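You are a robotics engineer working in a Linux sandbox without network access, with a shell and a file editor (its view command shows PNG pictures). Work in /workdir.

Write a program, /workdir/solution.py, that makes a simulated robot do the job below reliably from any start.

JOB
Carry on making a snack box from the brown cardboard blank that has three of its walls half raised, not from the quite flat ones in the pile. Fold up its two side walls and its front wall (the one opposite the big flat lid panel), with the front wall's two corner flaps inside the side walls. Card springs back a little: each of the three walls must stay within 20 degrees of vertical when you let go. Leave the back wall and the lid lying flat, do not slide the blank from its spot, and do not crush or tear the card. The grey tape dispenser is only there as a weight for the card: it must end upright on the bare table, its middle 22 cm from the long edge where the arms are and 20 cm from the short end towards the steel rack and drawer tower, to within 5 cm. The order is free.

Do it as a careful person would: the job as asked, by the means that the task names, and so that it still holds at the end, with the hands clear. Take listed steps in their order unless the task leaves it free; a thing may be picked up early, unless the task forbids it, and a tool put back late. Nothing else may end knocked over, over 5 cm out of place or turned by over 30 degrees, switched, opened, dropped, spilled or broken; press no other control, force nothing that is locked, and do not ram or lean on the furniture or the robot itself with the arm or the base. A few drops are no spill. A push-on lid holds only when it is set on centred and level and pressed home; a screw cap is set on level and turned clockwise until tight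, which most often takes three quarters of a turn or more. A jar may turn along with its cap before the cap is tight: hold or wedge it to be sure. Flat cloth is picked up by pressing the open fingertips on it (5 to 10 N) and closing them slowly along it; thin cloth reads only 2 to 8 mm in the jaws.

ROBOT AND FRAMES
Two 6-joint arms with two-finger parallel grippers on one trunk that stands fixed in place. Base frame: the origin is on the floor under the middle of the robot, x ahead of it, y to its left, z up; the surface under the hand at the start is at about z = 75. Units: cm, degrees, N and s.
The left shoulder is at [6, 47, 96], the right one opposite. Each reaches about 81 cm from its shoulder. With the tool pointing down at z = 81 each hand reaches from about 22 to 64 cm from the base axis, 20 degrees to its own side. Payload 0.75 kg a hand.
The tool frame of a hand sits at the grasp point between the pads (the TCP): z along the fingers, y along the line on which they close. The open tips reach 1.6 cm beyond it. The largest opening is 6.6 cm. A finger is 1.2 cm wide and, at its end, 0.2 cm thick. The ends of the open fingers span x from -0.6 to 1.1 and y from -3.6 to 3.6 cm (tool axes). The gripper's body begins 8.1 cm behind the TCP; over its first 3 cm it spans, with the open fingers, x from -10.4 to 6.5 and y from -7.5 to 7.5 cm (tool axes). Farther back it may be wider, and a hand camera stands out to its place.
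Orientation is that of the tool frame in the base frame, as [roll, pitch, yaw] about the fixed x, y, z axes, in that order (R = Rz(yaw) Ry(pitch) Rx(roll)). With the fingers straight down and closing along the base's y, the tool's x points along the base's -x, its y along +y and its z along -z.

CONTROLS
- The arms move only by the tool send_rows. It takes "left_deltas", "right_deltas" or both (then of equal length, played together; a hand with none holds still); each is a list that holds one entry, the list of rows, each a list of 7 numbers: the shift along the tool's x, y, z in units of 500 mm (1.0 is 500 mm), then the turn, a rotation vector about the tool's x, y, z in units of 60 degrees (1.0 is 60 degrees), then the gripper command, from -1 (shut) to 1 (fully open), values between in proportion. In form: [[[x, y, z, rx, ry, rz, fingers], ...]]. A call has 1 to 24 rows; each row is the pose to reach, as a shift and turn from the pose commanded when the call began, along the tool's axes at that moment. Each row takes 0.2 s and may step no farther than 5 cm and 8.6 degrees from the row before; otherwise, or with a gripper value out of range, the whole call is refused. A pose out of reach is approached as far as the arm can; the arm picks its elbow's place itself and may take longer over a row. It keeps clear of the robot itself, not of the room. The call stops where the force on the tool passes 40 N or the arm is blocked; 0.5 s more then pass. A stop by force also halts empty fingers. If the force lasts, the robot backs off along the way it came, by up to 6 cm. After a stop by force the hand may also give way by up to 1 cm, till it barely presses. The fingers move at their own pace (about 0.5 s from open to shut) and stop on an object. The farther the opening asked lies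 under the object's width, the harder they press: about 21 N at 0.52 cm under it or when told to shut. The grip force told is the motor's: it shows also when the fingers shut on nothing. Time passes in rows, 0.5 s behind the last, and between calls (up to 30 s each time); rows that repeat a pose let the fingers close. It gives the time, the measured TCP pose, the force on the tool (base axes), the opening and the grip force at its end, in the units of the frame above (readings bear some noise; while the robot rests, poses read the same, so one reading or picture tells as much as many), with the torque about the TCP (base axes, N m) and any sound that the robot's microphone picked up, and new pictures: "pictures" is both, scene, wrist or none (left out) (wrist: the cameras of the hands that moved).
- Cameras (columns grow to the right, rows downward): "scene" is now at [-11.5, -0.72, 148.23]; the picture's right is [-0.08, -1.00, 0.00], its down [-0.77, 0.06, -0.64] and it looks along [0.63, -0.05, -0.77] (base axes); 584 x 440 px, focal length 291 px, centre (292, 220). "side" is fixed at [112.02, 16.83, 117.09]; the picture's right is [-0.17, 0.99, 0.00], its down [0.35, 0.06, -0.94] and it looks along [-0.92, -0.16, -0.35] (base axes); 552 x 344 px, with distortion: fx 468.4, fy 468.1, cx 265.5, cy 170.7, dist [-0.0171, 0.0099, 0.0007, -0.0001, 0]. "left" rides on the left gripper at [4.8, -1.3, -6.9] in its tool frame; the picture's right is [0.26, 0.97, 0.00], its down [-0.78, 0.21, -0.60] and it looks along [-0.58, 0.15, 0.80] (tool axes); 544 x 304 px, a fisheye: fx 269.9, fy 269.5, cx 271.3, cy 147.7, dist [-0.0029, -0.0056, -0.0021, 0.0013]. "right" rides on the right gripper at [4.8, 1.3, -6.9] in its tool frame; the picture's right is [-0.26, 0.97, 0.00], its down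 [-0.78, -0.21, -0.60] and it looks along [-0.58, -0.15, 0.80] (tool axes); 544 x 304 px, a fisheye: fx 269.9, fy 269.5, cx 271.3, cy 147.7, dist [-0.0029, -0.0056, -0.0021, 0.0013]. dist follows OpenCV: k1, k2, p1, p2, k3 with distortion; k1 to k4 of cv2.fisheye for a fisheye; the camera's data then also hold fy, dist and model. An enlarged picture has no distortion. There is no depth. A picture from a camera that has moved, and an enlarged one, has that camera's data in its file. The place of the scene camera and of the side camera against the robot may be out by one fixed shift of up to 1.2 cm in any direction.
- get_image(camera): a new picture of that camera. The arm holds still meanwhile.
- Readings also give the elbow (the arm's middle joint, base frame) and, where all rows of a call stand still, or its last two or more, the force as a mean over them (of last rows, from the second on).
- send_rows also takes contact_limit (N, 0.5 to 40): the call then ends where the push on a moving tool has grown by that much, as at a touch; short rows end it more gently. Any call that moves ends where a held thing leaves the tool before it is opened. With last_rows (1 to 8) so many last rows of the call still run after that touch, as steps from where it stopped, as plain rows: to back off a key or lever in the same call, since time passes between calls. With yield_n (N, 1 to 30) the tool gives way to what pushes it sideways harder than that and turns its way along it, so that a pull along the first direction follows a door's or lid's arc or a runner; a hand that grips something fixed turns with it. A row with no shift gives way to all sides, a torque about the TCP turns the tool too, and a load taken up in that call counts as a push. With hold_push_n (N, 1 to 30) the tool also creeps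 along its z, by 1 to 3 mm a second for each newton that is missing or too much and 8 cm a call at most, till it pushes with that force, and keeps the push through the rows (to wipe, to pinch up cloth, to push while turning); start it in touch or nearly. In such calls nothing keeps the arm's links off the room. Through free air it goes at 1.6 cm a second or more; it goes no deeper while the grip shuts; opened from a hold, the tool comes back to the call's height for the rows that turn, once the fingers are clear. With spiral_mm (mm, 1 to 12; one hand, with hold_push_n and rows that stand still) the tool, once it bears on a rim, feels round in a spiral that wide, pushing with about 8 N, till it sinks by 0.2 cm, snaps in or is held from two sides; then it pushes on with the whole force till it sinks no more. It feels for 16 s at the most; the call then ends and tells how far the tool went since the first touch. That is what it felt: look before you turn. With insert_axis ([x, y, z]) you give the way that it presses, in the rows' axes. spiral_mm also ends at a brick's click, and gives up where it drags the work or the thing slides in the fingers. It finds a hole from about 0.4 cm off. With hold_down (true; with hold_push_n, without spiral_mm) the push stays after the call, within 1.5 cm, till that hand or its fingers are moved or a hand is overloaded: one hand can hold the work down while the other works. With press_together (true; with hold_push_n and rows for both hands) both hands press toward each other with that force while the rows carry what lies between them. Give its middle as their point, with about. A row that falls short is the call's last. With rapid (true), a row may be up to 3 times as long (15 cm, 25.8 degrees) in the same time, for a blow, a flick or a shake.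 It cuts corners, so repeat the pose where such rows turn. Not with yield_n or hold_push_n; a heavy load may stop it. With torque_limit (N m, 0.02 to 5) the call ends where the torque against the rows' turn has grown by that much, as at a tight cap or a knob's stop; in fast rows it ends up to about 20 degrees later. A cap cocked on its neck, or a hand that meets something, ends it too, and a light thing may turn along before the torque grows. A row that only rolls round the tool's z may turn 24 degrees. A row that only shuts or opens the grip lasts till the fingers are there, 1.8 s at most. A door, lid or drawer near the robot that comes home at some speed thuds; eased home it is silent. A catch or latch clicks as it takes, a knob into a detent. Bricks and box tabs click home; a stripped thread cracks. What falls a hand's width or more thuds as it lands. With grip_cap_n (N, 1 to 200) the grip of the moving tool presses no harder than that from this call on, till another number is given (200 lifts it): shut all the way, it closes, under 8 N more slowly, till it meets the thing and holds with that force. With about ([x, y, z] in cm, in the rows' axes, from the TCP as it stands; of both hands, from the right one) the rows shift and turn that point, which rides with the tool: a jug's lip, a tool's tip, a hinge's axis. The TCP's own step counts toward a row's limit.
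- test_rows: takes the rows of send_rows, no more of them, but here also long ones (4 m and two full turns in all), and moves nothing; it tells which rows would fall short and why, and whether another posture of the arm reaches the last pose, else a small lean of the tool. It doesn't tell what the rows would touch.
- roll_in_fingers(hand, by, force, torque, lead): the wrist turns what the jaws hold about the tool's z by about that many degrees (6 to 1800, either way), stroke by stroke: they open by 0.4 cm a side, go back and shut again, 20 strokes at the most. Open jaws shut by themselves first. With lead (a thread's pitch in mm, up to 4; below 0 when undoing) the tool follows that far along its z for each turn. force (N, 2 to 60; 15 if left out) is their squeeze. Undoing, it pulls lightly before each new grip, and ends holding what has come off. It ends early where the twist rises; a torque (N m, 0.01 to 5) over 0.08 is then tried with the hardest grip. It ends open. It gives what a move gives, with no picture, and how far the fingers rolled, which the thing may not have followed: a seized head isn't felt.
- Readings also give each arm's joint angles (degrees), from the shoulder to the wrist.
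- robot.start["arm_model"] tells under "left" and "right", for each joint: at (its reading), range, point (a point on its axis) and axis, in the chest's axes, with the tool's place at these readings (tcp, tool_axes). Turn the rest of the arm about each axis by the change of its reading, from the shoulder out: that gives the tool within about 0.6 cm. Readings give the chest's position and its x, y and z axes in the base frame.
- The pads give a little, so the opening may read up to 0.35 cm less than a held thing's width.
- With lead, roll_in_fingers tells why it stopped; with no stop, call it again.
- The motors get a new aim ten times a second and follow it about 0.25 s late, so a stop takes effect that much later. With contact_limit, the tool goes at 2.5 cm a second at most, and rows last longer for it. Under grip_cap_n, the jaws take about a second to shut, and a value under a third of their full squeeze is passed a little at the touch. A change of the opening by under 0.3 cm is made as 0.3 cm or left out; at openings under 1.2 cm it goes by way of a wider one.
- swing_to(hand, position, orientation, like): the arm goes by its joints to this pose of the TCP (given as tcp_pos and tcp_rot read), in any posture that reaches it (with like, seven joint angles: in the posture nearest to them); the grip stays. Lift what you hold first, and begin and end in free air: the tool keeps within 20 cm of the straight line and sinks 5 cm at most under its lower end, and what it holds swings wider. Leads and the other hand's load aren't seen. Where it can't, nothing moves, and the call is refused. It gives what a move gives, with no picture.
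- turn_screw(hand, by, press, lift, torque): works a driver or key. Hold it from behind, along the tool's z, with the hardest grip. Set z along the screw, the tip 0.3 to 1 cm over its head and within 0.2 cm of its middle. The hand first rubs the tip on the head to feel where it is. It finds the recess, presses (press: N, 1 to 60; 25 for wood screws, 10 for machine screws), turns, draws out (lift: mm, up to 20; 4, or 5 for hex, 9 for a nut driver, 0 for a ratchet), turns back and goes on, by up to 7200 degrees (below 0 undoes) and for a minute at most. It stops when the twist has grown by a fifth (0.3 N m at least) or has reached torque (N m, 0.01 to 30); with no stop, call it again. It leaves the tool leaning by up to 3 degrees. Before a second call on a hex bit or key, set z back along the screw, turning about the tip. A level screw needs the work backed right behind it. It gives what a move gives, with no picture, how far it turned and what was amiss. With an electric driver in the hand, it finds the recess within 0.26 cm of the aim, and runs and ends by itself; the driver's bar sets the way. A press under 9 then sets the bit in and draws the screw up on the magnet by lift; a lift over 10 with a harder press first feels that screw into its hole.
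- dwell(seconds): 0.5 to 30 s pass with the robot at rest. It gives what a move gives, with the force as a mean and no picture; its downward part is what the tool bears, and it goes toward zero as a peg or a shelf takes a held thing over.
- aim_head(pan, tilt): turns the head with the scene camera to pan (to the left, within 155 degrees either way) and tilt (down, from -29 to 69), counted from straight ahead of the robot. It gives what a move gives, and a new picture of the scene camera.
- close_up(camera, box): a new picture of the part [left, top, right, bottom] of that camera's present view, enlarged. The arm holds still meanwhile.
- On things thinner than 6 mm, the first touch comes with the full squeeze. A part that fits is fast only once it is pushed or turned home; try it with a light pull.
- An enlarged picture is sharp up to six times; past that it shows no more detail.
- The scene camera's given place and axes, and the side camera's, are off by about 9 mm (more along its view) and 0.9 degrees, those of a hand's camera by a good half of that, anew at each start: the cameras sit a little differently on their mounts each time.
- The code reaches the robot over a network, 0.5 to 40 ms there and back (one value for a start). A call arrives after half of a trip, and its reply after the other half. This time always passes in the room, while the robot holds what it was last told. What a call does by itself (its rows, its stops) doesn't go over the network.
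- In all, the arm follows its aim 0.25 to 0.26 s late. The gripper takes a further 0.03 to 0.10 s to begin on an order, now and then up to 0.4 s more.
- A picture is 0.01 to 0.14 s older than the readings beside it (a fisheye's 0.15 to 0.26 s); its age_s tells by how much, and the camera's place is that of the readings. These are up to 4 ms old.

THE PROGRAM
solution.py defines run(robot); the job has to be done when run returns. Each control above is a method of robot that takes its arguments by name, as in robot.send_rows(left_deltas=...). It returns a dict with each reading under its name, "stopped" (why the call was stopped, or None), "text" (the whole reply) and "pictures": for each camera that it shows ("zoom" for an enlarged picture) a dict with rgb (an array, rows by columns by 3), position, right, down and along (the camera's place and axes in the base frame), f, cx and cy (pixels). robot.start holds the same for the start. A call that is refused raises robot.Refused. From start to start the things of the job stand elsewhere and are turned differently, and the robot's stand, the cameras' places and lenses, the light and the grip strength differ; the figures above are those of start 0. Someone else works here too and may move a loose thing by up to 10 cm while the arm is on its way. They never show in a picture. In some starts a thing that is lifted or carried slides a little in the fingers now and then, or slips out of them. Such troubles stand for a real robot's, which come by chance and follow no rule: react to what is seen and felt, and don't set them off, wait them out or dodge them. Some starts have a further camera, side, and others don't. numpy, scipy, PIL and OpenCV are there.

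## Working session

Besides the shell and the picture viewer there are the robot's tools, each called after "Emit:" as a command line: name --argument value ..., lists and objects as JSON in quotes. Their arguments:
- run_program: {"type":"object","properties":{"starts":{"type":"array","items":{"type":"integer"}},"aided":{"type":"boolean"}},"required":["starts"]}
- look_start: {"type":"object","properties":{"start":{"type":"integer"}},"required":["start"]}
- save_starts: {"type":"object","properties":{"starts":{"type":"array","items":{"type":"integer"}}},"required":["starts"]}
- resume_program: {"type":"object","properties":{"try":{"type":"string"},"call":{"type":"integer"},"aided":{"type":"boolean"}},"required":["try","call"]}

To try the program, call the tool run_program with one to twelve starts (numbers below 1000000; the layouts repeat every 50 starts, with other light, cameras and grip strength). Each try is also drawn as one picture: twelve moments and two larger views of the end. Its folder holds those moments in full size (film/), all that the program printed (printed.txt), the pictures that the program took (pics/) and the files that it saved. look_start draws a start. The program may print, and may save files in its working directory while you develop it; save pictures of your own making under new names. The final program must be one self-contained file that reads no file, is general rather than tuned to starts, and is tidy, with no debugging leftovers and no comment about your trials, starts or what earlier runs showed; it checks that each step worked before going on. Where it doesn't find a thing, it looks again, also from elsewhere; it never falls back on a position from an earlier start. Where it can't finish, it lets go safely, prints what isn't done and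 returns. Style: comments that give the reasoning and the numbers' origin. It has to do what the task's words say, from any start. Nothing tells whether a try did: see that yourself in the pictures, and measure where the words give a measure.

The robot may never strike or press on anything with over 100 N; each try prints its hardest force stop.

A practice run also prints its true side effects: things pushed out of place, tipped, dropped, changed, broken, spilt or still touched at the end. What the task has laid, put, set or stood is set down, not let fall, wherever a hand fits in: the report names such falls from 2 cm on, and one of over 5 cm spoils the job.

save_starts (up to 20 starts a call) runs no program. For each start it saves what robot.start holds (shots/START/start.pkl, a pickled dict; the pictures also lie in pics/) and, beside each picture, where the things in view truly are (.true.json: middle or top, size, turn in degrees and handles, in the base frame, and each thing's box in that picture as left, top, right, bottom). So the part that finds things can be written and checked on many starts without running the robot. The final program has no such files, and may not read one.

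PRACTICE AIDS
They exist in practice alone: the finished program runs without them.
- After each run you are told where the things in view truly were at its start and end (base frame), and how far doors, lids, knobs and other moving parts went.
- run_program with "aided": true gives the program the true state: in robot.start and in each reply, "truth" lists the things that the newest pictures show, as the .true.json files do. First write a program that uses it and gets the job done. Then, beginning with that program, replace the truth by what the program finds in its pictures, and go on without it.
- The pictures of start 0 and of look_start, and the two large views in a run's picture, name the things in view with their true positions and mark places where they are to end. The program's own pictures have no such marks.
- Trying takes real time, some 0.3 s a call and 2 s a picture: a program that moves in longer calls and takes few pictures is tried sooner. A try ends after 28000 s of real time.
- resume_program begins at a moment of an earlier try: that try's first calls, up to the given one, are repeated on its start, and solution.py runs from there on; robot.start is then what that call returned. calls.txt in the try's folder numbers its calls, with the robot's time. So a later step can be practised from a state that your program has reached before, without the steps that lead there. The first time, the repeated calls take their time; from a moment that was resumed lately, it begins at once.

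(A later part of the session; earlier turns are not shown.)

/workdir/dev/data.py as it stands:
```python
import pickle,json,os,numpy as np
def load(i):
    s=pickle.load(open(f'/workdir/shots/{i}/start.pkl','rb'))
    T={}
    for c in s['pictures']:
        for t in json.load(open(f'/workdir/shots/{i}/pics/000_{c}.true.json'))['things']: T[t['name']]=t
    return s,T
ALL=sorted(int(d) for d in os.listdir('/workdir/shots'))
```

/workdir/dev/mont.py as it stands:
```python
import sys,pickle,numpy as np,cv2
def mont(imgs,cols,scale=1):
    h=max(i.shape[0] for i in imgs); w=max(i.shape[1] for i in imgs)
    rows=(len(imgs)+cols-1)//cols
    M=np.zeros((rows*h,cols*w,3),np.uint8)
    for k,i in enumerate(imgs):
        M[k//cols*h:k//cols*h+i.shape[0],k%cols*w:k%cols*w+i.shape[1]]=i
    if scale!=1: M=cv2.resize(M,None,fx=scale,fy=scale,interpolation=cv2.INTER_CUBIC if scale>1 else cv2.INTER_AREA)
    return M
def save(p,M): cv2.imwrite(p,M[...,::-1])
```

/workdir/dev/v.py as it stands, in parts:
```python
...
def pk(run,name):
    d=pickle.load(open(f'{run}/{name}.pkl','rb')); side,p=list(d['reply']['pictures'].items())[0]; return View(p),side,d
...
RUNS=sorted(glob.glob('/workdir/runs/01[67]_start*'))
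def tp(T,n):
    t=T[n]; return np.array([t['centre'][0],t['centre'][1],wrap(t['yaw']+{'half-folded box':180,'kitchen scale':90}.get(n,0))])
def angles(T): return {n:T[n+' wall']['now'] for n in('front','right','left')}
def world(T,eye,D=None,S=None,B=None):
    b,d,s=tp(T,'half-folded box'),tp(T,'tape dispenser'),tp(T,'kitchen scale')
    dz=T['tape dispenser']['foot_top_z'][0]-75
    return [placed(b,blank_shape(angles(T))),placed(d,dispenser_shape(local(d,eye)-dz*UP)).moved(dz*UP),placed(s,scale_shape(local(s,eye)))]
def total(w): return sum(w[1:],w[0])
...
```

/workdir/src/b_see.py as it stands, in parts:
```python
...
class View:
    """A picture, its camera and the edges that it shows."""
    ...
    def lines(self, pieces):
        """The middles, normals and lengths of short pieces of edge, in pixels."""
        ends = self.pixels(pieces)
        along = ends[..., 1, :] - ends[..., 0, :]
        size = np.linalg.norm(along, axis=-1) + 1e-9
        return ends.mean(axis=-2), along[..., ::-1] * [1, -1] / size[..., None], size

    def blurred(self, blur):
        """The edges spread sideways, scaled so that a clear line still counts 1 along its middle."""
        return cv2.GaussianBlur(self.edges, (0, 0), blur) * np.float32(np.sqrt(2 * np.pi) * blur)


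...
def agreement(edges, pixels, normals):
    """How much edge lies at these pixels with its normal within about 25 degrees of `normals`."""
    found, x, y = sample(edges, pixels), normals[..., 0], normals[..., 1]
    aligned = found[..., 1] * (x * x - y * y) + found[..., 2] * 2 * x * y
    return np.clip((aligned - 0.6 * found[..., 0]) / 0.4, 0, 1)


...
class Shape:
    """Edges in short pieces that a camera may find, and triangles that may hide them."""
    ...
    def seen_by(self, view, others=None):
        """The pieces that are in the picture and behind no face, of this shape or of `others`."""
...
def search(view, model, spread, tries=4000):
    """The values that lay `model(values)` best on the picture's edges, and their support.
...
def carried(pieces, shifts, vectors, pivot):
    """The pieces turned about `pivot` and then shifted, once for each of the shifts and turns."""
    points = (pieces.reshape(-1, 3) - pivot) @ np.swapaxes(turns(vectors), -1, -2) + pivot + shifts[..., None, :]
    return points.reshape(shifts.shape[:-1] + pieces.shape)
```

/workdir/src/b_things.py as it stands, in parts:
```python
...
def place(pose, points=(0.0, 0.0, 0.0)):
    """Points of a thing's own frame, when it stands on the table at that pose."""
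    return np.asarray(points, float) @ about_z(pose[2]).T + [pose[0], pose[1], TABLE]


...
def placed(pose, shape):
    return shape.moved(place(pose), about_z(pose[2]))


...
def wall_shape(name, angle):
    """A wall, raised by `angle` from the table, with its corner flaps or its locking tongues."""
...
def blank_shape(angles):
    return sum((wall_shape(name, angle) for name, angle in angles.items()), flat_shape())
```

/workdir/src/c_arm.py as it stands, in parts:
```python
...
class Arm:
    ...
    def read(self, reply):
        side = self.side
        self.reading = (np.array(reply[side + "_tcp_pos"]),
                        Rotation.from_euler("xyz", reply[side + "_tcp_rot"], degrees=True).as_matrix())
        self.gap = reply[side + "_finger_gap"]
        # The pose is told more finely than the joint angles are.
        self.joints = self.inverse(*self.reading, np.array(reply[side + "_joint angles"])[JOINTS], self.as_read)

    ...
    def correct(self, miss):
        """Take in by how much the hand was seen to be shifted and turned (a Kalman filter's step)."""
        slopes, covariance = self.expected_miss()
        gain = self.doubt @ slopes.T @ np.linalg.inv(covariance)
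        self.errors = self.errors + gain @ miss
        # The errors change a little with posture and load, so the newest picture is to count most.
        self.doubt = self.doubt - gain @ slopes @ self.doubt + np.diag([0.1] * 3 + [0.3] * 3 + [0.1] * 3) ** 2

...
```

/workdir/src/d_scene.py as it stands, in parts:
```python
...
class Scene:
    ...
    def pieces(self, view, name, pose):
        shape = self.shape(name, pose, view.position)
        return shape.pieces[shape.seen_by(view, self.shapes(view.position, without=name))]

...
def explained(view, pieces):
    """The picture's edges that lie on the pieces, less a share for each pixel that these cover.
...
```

View /workdir/view/s.png

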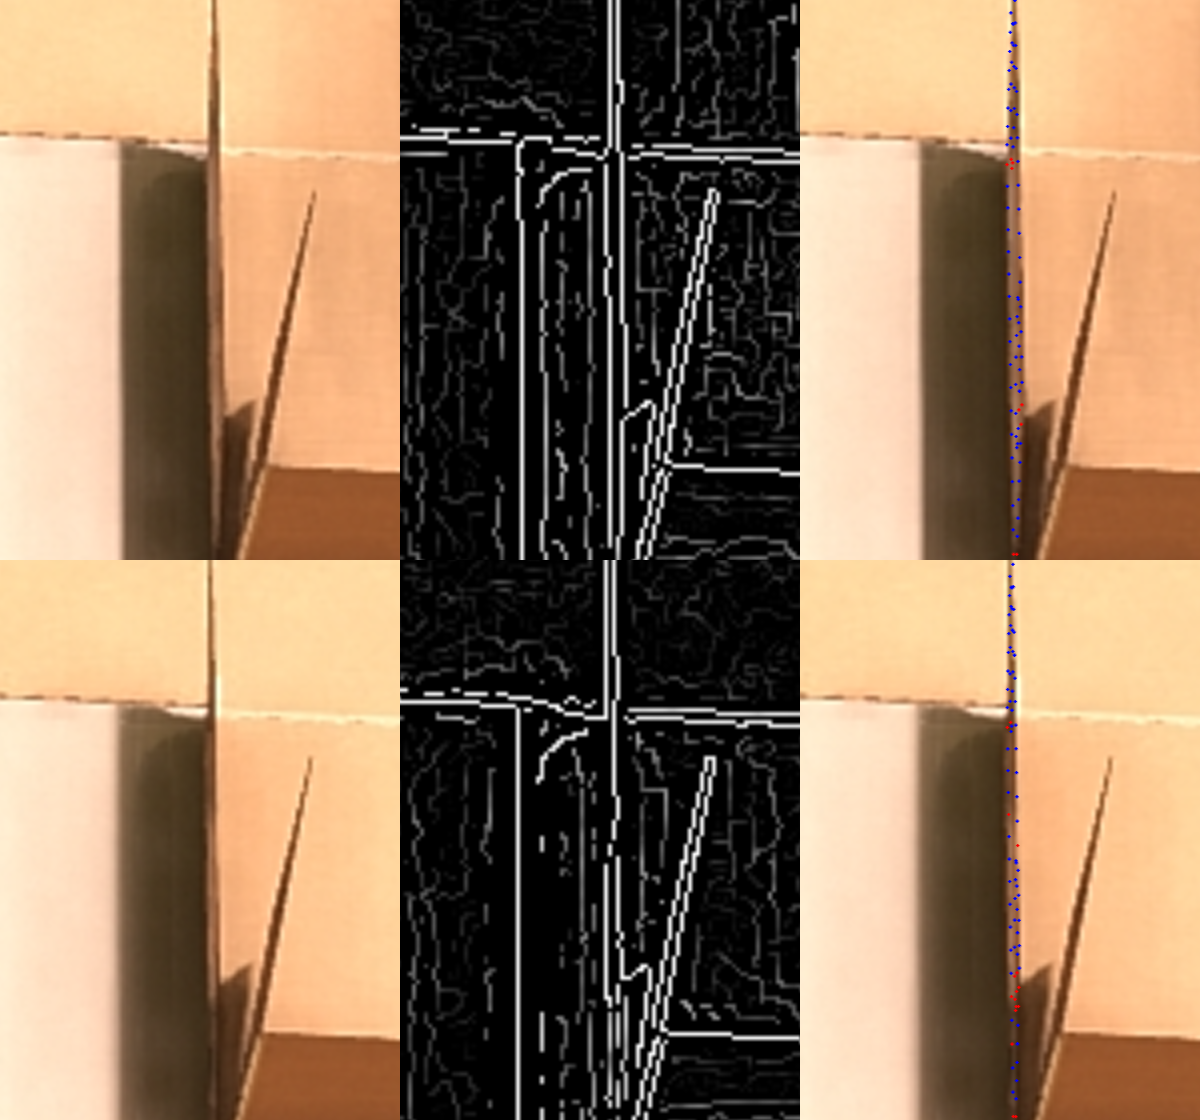

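```bash
cd /workdir; cat > /tmp/b.py <<'E'
exec(open('/workdir/dev/v.py').read())
out=[]
for run in RUNS[int(sys.argv[1])::2]:
  for n in ('blank0','blank_front','blank_right','blank_left','blank3'):
    if not os.path.exists(f'{run}/{n}.pkl'): continue
    v,_,d=pk(run,n); T=d['truth']; B=tp(T,'half-folded box'); A=angles(T)
    W=total(world(T,v.position)[:2]); pc=W.pieces[W.seen_by(v)]
    x,s=search(v,lambda x:carried(pc,x[...,:3],x[...,3:],place(B)),[1.5,1.5,1.2,.8,.8,1.0],6000)
    v.correct(x[:3],x[3:],place(B)); bl=v.blurred(1.2); v5=View(d['reply']['pictures']['zoom'],5.); v5.position,v5.axes=v.position,v.axes; b5=v5.blurred(1.2)
    for w in A:
        rest=placed(B,blank_shape({o:A[o] for o in A if o!=w}))+world(T,v.position)[1]; rest=Shape(rest.pieces[rest.seen_by(v)],rest.faces)
        sc=[]
        for a in np.arange(45,100,1.):
            wall=placed(B,wall_shape(w,a)); sh=Shape(rest.pieces).seen_by(v,wall),wall.seen_by(v,rest)
            P=np.r_[rest.pieces[sh[0]],wall.pieces[sh[1]]]; m,nn,sz=v.lines(P); g=agreement(bl,m[None],nn[None])[0]; g5=agreement(b5,m[None],nn[None])[0]
            sc.append((explained(v,P),np.sum(sz*np.clip(1-2*g,0,1)),explained(v5,P),np.sum(sz*np.clip(1-2*g5,0,1)),np.sum(sz*g),np.sum(sz*np.clip(1-4*g,0,1))))
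        out.append((run[-7:],n,w,A[w],s,np.array(sc)))
pickle.dump(out,open(f'/tmp/walls{sys.argv[1]}.pkl','wb'))
E
(OMP_NUM_THREADS=1 python3 /tmp/b.py 0 & OMP_NUM_THREADS=1 python3 /tmp/b.py 1; wait)
cat > /tmp/c.py <<'E'
import pickle,numpy as np
D=pickle.load(open('/tmp/walls0.pkl','rb'))+pickle.load(open('/tmp/walls1.pkl','rb')); ang=np.arange(45,100.)
print(len(D),min(d[4] for d in D))
for w in [(1,0,0,0,0,0),(1,-.25,0,0,0,0),(1,-.5,0,0,0,0),(1,-1,0,0,0,0),(1,-2,0,0,0,0),(0,-1,0,0,0,0),(0,0,1,0,0,0),(0,0,1,-.5,0,0),(0,0,1,-1,0,0),(1,0,0,0,0,-1),(0,-1,0,0,.3,0)]:
    M=[];E=[]
    for r,n,wl,a,s,sc in D:
        f=sc@w; f=np.convolve(f-f.min(),[.25,.5,.25],'same'); near=np.abs(ang-a)<=2.5; far=np.abs(ang-a)>5
        M.append((f[near].max()-f[far].max())/np.abs(w).sum()); E.append(ang[np.argmax(f)]-a)
    o=np.argsort(M); print(w,np.round(np.sort(M)[:6]),[D[i][:3] for i in o[:2]],'err',np.round([np.mean(E),np.std(E),np.abs(E).max()],2))
E
python3 /tmp/c.py
```

```text
168 0.6173352626626366
(1, 0, 0, 0, 0, 0) [-0. 15. 47. 75. 81. 84.] [('_start5', 'blank_left', 'left'), ('_start4', 'blank0', 'front')] err [ 0.04  1.24 15.6 ]
(1, -0.25, 0, 0, 0, 0) [49. 51. 68. 75. 88. 93.] [('_start5', 'blank_left', 'left'), ('_start4', 'blank0', 'front')] err [0.12 0.27 1.  ]
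(1, -0.5, 0, 0, 0, 0) [70. 74. 75. 83. 85. 95.] [('start35', 'blank_left', 'front'), ('_start5', 'blank_left', 'left')] err [0.11 0.27 1.  ]
(1, -1, 0, 0, 0, 0) [60. 81. 81. 92. 93. 93.] [('start35', 'blank_left', 'front'), ('_start4', 'blank_left', 'left')] err [0.11 0.28 1.  ]
(1, -2, 0, 0, 0, 0) [50. 59. 63. 65. 69. 69.] [('start35', 'blank_left', 'front'), ('_start4', 'blank_left', 'left')] err [0.09 0.3  1.2 ]
(0, -1, 0, 0, 0, 0) [-12. -10.  -6.  -3.  -3.   1.] [('start13', 'blank_left', 'left'), ('start30', 'blank_left', 'left')] err [ 0.48  2.87 20.2 ]
(0, 0, 1, 0, 0, 0) [ 37.  61.  69.  89.  90. 100.] [('_start5', 'blank_left', 'left'), ('_start4', 'blank0', 'front')] err [0.14 0.28 1.  ]
(0, 0, 1, -0.5, 0, 0) [79. 89. 93. 96. 97. 98.] [('_start4', 'blank_left', 'left'), ('start35', 'blank_left', 'left')] err [0.1  0.27 1.  ]
(0, 0, 1, -1, 0, 0) [62. 69. 83. 85. 87. 88.] [('_start4', 'blank_left', 'left'), ('start30', 'blank_left', 'left')] err [0.11 0.27 1.  ]
(1, 0, 0, 0, 0, -1) [73. 78. 85. 90. 92. 93.] [('start35', 'blank_left', 'left'), ('start35', 'blank_left', 'front')] err [0.1  0.27 1.  ]
(0, -1, 0, 0, 0.3, 0) [-10.  -9.  -0.   4.   5.   8.] [('start30', 'blank_left', 'left'), ('start25', 'blank_left', 'left')] err [ 0.33  2.29 20.2 ]
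```

```bash
cd /workdir; for s in 13 16 8 35; do echo == $s; grep -v "pushed\|free\|^front\|^right\|^left" runs/017_start$s/printed.txt | cut -c1-210; done
```

```text
== 13
need -4.299999999999999 180.0
  moved [0. 0. 0.]
pick1 r [53.59 -5.   81.52] err [ 0.17 -0.03  0.18] [-0.  -0.2 -0.2] gap 6.57 slack 8.1
  shut None [53.89 -5.1  81.7 ] F 14 gap 1.86 =[48.1, -4.8, 75.0],-180.0,0 disp=[54.1, -4.8, 78.7],0.0,0 scale=[64.0, 32.1, 75.9],-90.0,0
  swing None [32.21 18.94 90.19] F 11 gap 1.86 =[48.1, -4.8, 75.0],-180.0,0 disp=[32.5, 19.9, 88.1],89.0,3 scale=[64.0, 32.1, 75.9],-90.0,0
  unload None [30.26 15.38 81.28] F 1 gap 1.86 =[48.1, -4.8, 75.0],-180.0,0 disp=[30.7, 16.1, 78.8],89.0,3 scale=[64.0, 32.1, 75.9],-90.0,0
  off None [30.56 16.38 86.47] F 8 gap 6.61 =[48.1, -4.8, 75.0],-180.0,0 disp=[30.9, 16.1, 78.6],89.0,0 scale=[64.0, 32.1, 75.9],-90.0,0
  moved [0. 0. 0.]
pick2 l [30.94 18.25 82.3 ] err [-0.09 -0.11 -0.02] [0.1 0.2 0.4] gap 6.61 slack 26.9
  shut None [30.6  18.12 82.08] F 12 gap 1.98 =[48.1, -4.8, 75.0],-180.0,0 disp=[30.9, 16.1, 78.6],89.0,0 scale=[64.0, 32.1, 75.9],-90.0,0
  up stopped in row 5 (left hand): the held thing left the tool; the commanded pose is now the  [32.81 15.82 85.02] F 8 gap 0.0 =[48.1, -4.8, 75.0],-180.0,0 disp=[32.0, 15.4, 78.6],92.0,0 scale=[64.0, 32.1, 75.
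Traceback (most recent call last):
  File "solution.py", line 268, in run
    try: job(robot)
         ~~~^^^^^^^
  File "solution.py", line 351, in job
    hoist(a,3.5,R,False); r.img(a.side,'pick2_held')
    ~~~~~^^^^^^^^^^^^^^^
  File "solution.py", line 319, in hoist
    a.way[1:3]=0,-1; up=a.arc(q,top,R,0.5); st(a,'load',a.follow(up[:5],load=1)); st(a,'up',a.follow(up[4:-1:2]+up[-1:],ease=True))
                                                                                  ~~^^^^^^^^^^^^^^^^^^^^^^^^^^^^^^^^^^^^^^^^^^^^^^^
  File "solution.py", line 326, in st
    if s and (a.gap<1.5 or 'held' not in s): raise Trouble(s)
                                             ^^^^^^^^^^^^^^^^
<run_path>.Trouble: stopped in row 5 (left hand): the held thing left the tool; the commanded pose is now the measured one
== 16
need 8.200000000000003 -90.0
scale l [49.78 10.4  77.56] err [-0.5  -0.91  0.33] [-0.8 -0.4 -0.7] gap 0.0 slack 9.7
need 5.57965466525048 [ 0.6  1.8 -8. ]
  moved [0. 0. 0.]
pick1 r [ 58.98 -15.    81.91] err [0.28 0.05 0.18] [ 0.  -0.5  0.2] gap 6.55 slack 8.1
  shut None [ 59.24 -14.64  82.17] F 18 gap 1.93 x=[53.0, -15.0, 75.0],180.0,0 disp=[59.0, -15.1, 78.8],0.0,1 scale=[56.3, 16.8, 75.9],-98.0,0
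  swing None [37.44 10.12 91.  ] F 19 gap 1.88 x=[53.0, -15.0, 75.1],180.0,0 disp=[37.6, 9.6, 87.9],88.0,3 scale=[56.3, 16.8, 75.9],-98.0,0
  unload None [35.52  7.84 81.89] F 16 gap 1.88 x=[53.0, -15.0, 75.1],180.0,0 disp=[35.8, 7.2, 78.8],89.0,2 scale=[56.3, 16.8, 75.9],-98.0,0
  off None [35.62  8.41 87.27] F 8 gap 6.61 x=[53.0, -15.0, 75.1],180.0,0 disp=[35.8, 7.3, 78.6],88.0,0 scale=[56.3, 16.8, 75.9],-98.0,0
  moved [0. 0. 0.]
pick2 l [35.87  9.45 82.3 ] err [-0.    0.03 -0.03] [-0.1  0.2  0.1] gap 6.55 slack 17.3
  shut None [35.7   9.4  82.19] F 9 gap 3.86 x=[53.0, -15.0, 75.1],180.0,0 disp=[36.3, 7.2, 78.6],86.0,0 scale=[56.3, 16.8, 75.9],-98.0,0
  reshut None [36.46  9.39 82.76] F 6 gap 1.9 x=[53.0, -15.0, 75.1],180.0,0 disp=[36.2, 7.2, 78.7],86.0,2 scale=[56.3, 16.8, 75.9],-98.0,0
stopped stopped in row 4 (left hand): the force on the tool passed its limit at 40 N (the readings are from after the stop); the commanded pose is now the measured one
stopped stopped in row 3 (left hand): the force on the tool passed its limit at 40 N (the readings are from after the stop); the commanded pose is now the measured one
stopped stopped in row 6 (left hand): the force on the tool passed its limit at 40 N (the readings are from after the stop); the commanded pose is now the measured one
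Traceback (most recent call last):
  File "solution.py", line 268, in run
    try: job(robot)
         ~~~^^^^^^^
  File "solution.py", line 354, in job
    L.go(*held(H,F+np.r_[1.5*n[:2],0],1.9),step=1); L.go(*held(H,F,1.5),step=0.5); r.img(a.side,'put2_over'); st(a,'over',None)
                                                    ~~~~^^^^^^^^^^^^^^^^^^^^^^^^^
  File "solution.py", line 211, in go
    raise Trouble(f"the {self.side} arm was stopped: {stopped}")
<run_path>.Trouble: the left arm was stopped: stopped in row 6 (left hand): the force on the tool passed its limit at 40 N (the readings are from after the stop); the commanded pose is now the measured one
== 8
need -4.299999999999999 180.0
  moved [0. 0. 0.]
pick1 r [ 54.22 -15.    82.05] err [-0.03 -0.18  0.02] [-0.1 -0.1 -0.2] gap 6.61 slack 9.4
  shut None [ 54.08 -14.82  82.05] F 6 gap 1.98 =[47.9, -15.5, 75.0],180.0,0 disp=[53.9, -15.7, 78.7],-1.0,0 scale=[64.0, 23.6, 75.9],-90.0,0
  swing None [32.33  8.56 91.03] F 10 gap 1.86 =[47.9, -15.5, 75.0],180.0,0 disp=[32.3, 8.4, 88.0],86.0,7 scale=[64.0, 23.6, 75.9],-90.0,0
  unload None [30.52  6.18 82.31] F 16 gap 1.86 =[47.9, -15.5, 75.0],180.0,0 disp=[31.0, 5.8, 79.3],85.0,5 scale=[64.0, 23.6, 75.9],-90.0,0
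  off None [30.63  6.04 87.38] F 10 gap 6.57 =[47.9, -15.5, 75.0],180.0,0 disp=[30.9, 6.1, 78.6],85.0,0 scale=[64.0, 23.6, 75.9],-90.0,0
  moved [ 2.33 -2.4   0.  ]
pick2 l [33.41  5.84 82.3 ] err [-0.03 -0.09  0.65] [-0.3 -0.1  0.4] gap 6.46 slack 16.0
  shut None [33.18  5.67 82.14] F 5 gap 0.0 =[47.9, -15.5, 75.0],180.0,0 disp=[36.9, -0.1, 78.6],86.0,0 scale=[64.0, 23.6, 75.9],-90.0,0
  reshut None [37.59  1.97 81.94] F 21 gap 3.84 =[47.9, -15.5, 75.0],180.0,0 disp=[38.2, -0.6, 78.7],82.0,2 scale=[64.0, 23.6, 75.9],-90.0,0
  reshut None [39.05  1.22 82.38] F 7 gap 5.78 =[47.9, -15.5, 75.0],180.0,0 disp=[38.6, -0.5, 78.6],78.0,0 scale=[64.0, 23.6, 75.9],-90.0,0
  reshut None [38.98  1.59 82.73] F 6 gap 1.98 =[47.9, -15.5, 75.0],180.0,0 disp=[38.6, -0.5, 78.6],78.0,1 scale=[64.0, 23.6, 75.9],-90.0,0
  there stopped in row 3 (left hand): the force on the tool passed its limit at 40 N (the readings [39.73  3.08 83.93] F 20 gap 1.86 =[48.4, -15.7, 75.0],179.0,0 disp=[39.5, 1.0, 79.8],85.0,2 scale=[64.0, 23.6,
Traceback (most recent call last):
  File "solution.py", line 268, in run
    try: job(robot)
         ~~~^^^^^^^
  File "solution.py", line 353, in job
    st(a,'there',L.move(*held(H,F+np.r_[2*n[:2],0],3.5),1.5))
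    ~~^^^^^^^^^^^^^^^^^^^^^^^^^^^^^^^^^^^^^^^^^^^^^^^^^^^^^^^
  File "solution.py", line 326, in st
    if s and (a.gap<1.5 or 'held' not in s): raise Trouble(s)
                                             ^^^^^^^^^^^^^^^^
<run_path>.Trouble: stopped in row 3 (left hand): the force on the tool passed its limit at 40 N (the readings are from after the stop); the commanded pose is now the measured one
== 35
need 0.8000000000000025 180.0
  moved [0. 0. 0.]
pick1 r [ 58.59 -10.    81.52] err [0.22 0.15 0.43] [ 0.6 -0.7  0. ] gap 6.59 slack 8.7
  shut None [ 59.02 -10.11  81.95] F 9 gap 1.91 x=[53.1, -9.6, 75.0],-179.0,0 disp=[59.1, -9.3, 78.7],2.0,1 scale=[63.9, 20.0, 75.9],-90.0,0
  swing None [38.07 15.13 90.93] F 20 gap 1.87 x=[53.1, -9.5, 75.0],-179.0,0 disp=[37.6, 15.6, 87.1],93.0,4 scale=[63.9, 20.0, 75.9],-90.0,0
  unload None [35.84 11.88 82.48] F 8 gap 1.87 x=[53.1, -9.5, 75.0],-179.0,0 disp=[35.2, 12.5, 78.7],93.0,3 scale=[63.9, 20.0, 75.9],-90.0,0
  off None [35.98 12.54 87.12] F 9 gap 6.59 x=[53.1, -9.5, 75.0],-179.0,0 disp=[35.4, 12.6, 78.6],93.0,0 scale=[63.9, 20.0, 75.9],-90.0,0
  moved [ 4.75 -5.11  0.  ]
pick2 l [40.04  9.64 82.3 ] err [-0.02  0.01 -0.14] [-0.4  0.2  0.1] gap 6.59 slack 14.8
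  shut None [40.37  9.83 82.14] F 4 gap 2.15 x=[53.1, -9.5, 75.0],-179.0,0 disp=[39.9, 7.3, 78.8],83.0,5 scale=[63.9, 20.0, 75.9],-90.0,0
  reshut None [40.61  9.07 83.04] F 10 gap 2.15 x=[53.1, -9.5, 75.0],-179.0,0 disp=[40.1, 7.2, 78.7],83.0,1 scale=[63.9, 20.0, 75.9],-90.0,0
  reshut None [40.37  9.49 83.31] F 6 gap 2.03 x=[53.1, -9.5, 75.0],-179.0,0 disp=[39.9, 7.3, 78.6],87.0,0 scale=[63.9, 20.0, 75.9],-90.0,0
  over None [48.99 18.04 85.15] F 20 gap 1.87 x=[53.1, -9.5, 75.0],-179.0,0 disp=[49.0, 16.4, 80.2],102.0,6 scale=[63.9, 20.0, 75.9],-90.0,0
  unload None [49.07 18.57 83.43] F 14 gap 1.91 x=[53.1, -9.5, 75.0],-179.0,0 disp=[49.1, 16.6, 78.7],101.0,1 scale=[63.9, 20.0, 75.9],-90.0,0
  put [49.2 16.  90. ] x=[53.1, -9.5, 75.0],-179.0,0 disp=[49.2, 16.6, 78.6],101.0,0 scale=[63.9, 20.0, 75.9],-90.0,0
END F=75.6 L=85.6 R=80.3 fl=103.4 fr=91.7 box=[53.1, -9.5, 75.0],-179.0,0 disp=[49.2, 16.6, 78.6],101.0,0 scale=[63.9, 20.0, 75.9],-90.0,0 e 0.9999999999999986 d 0.0
```

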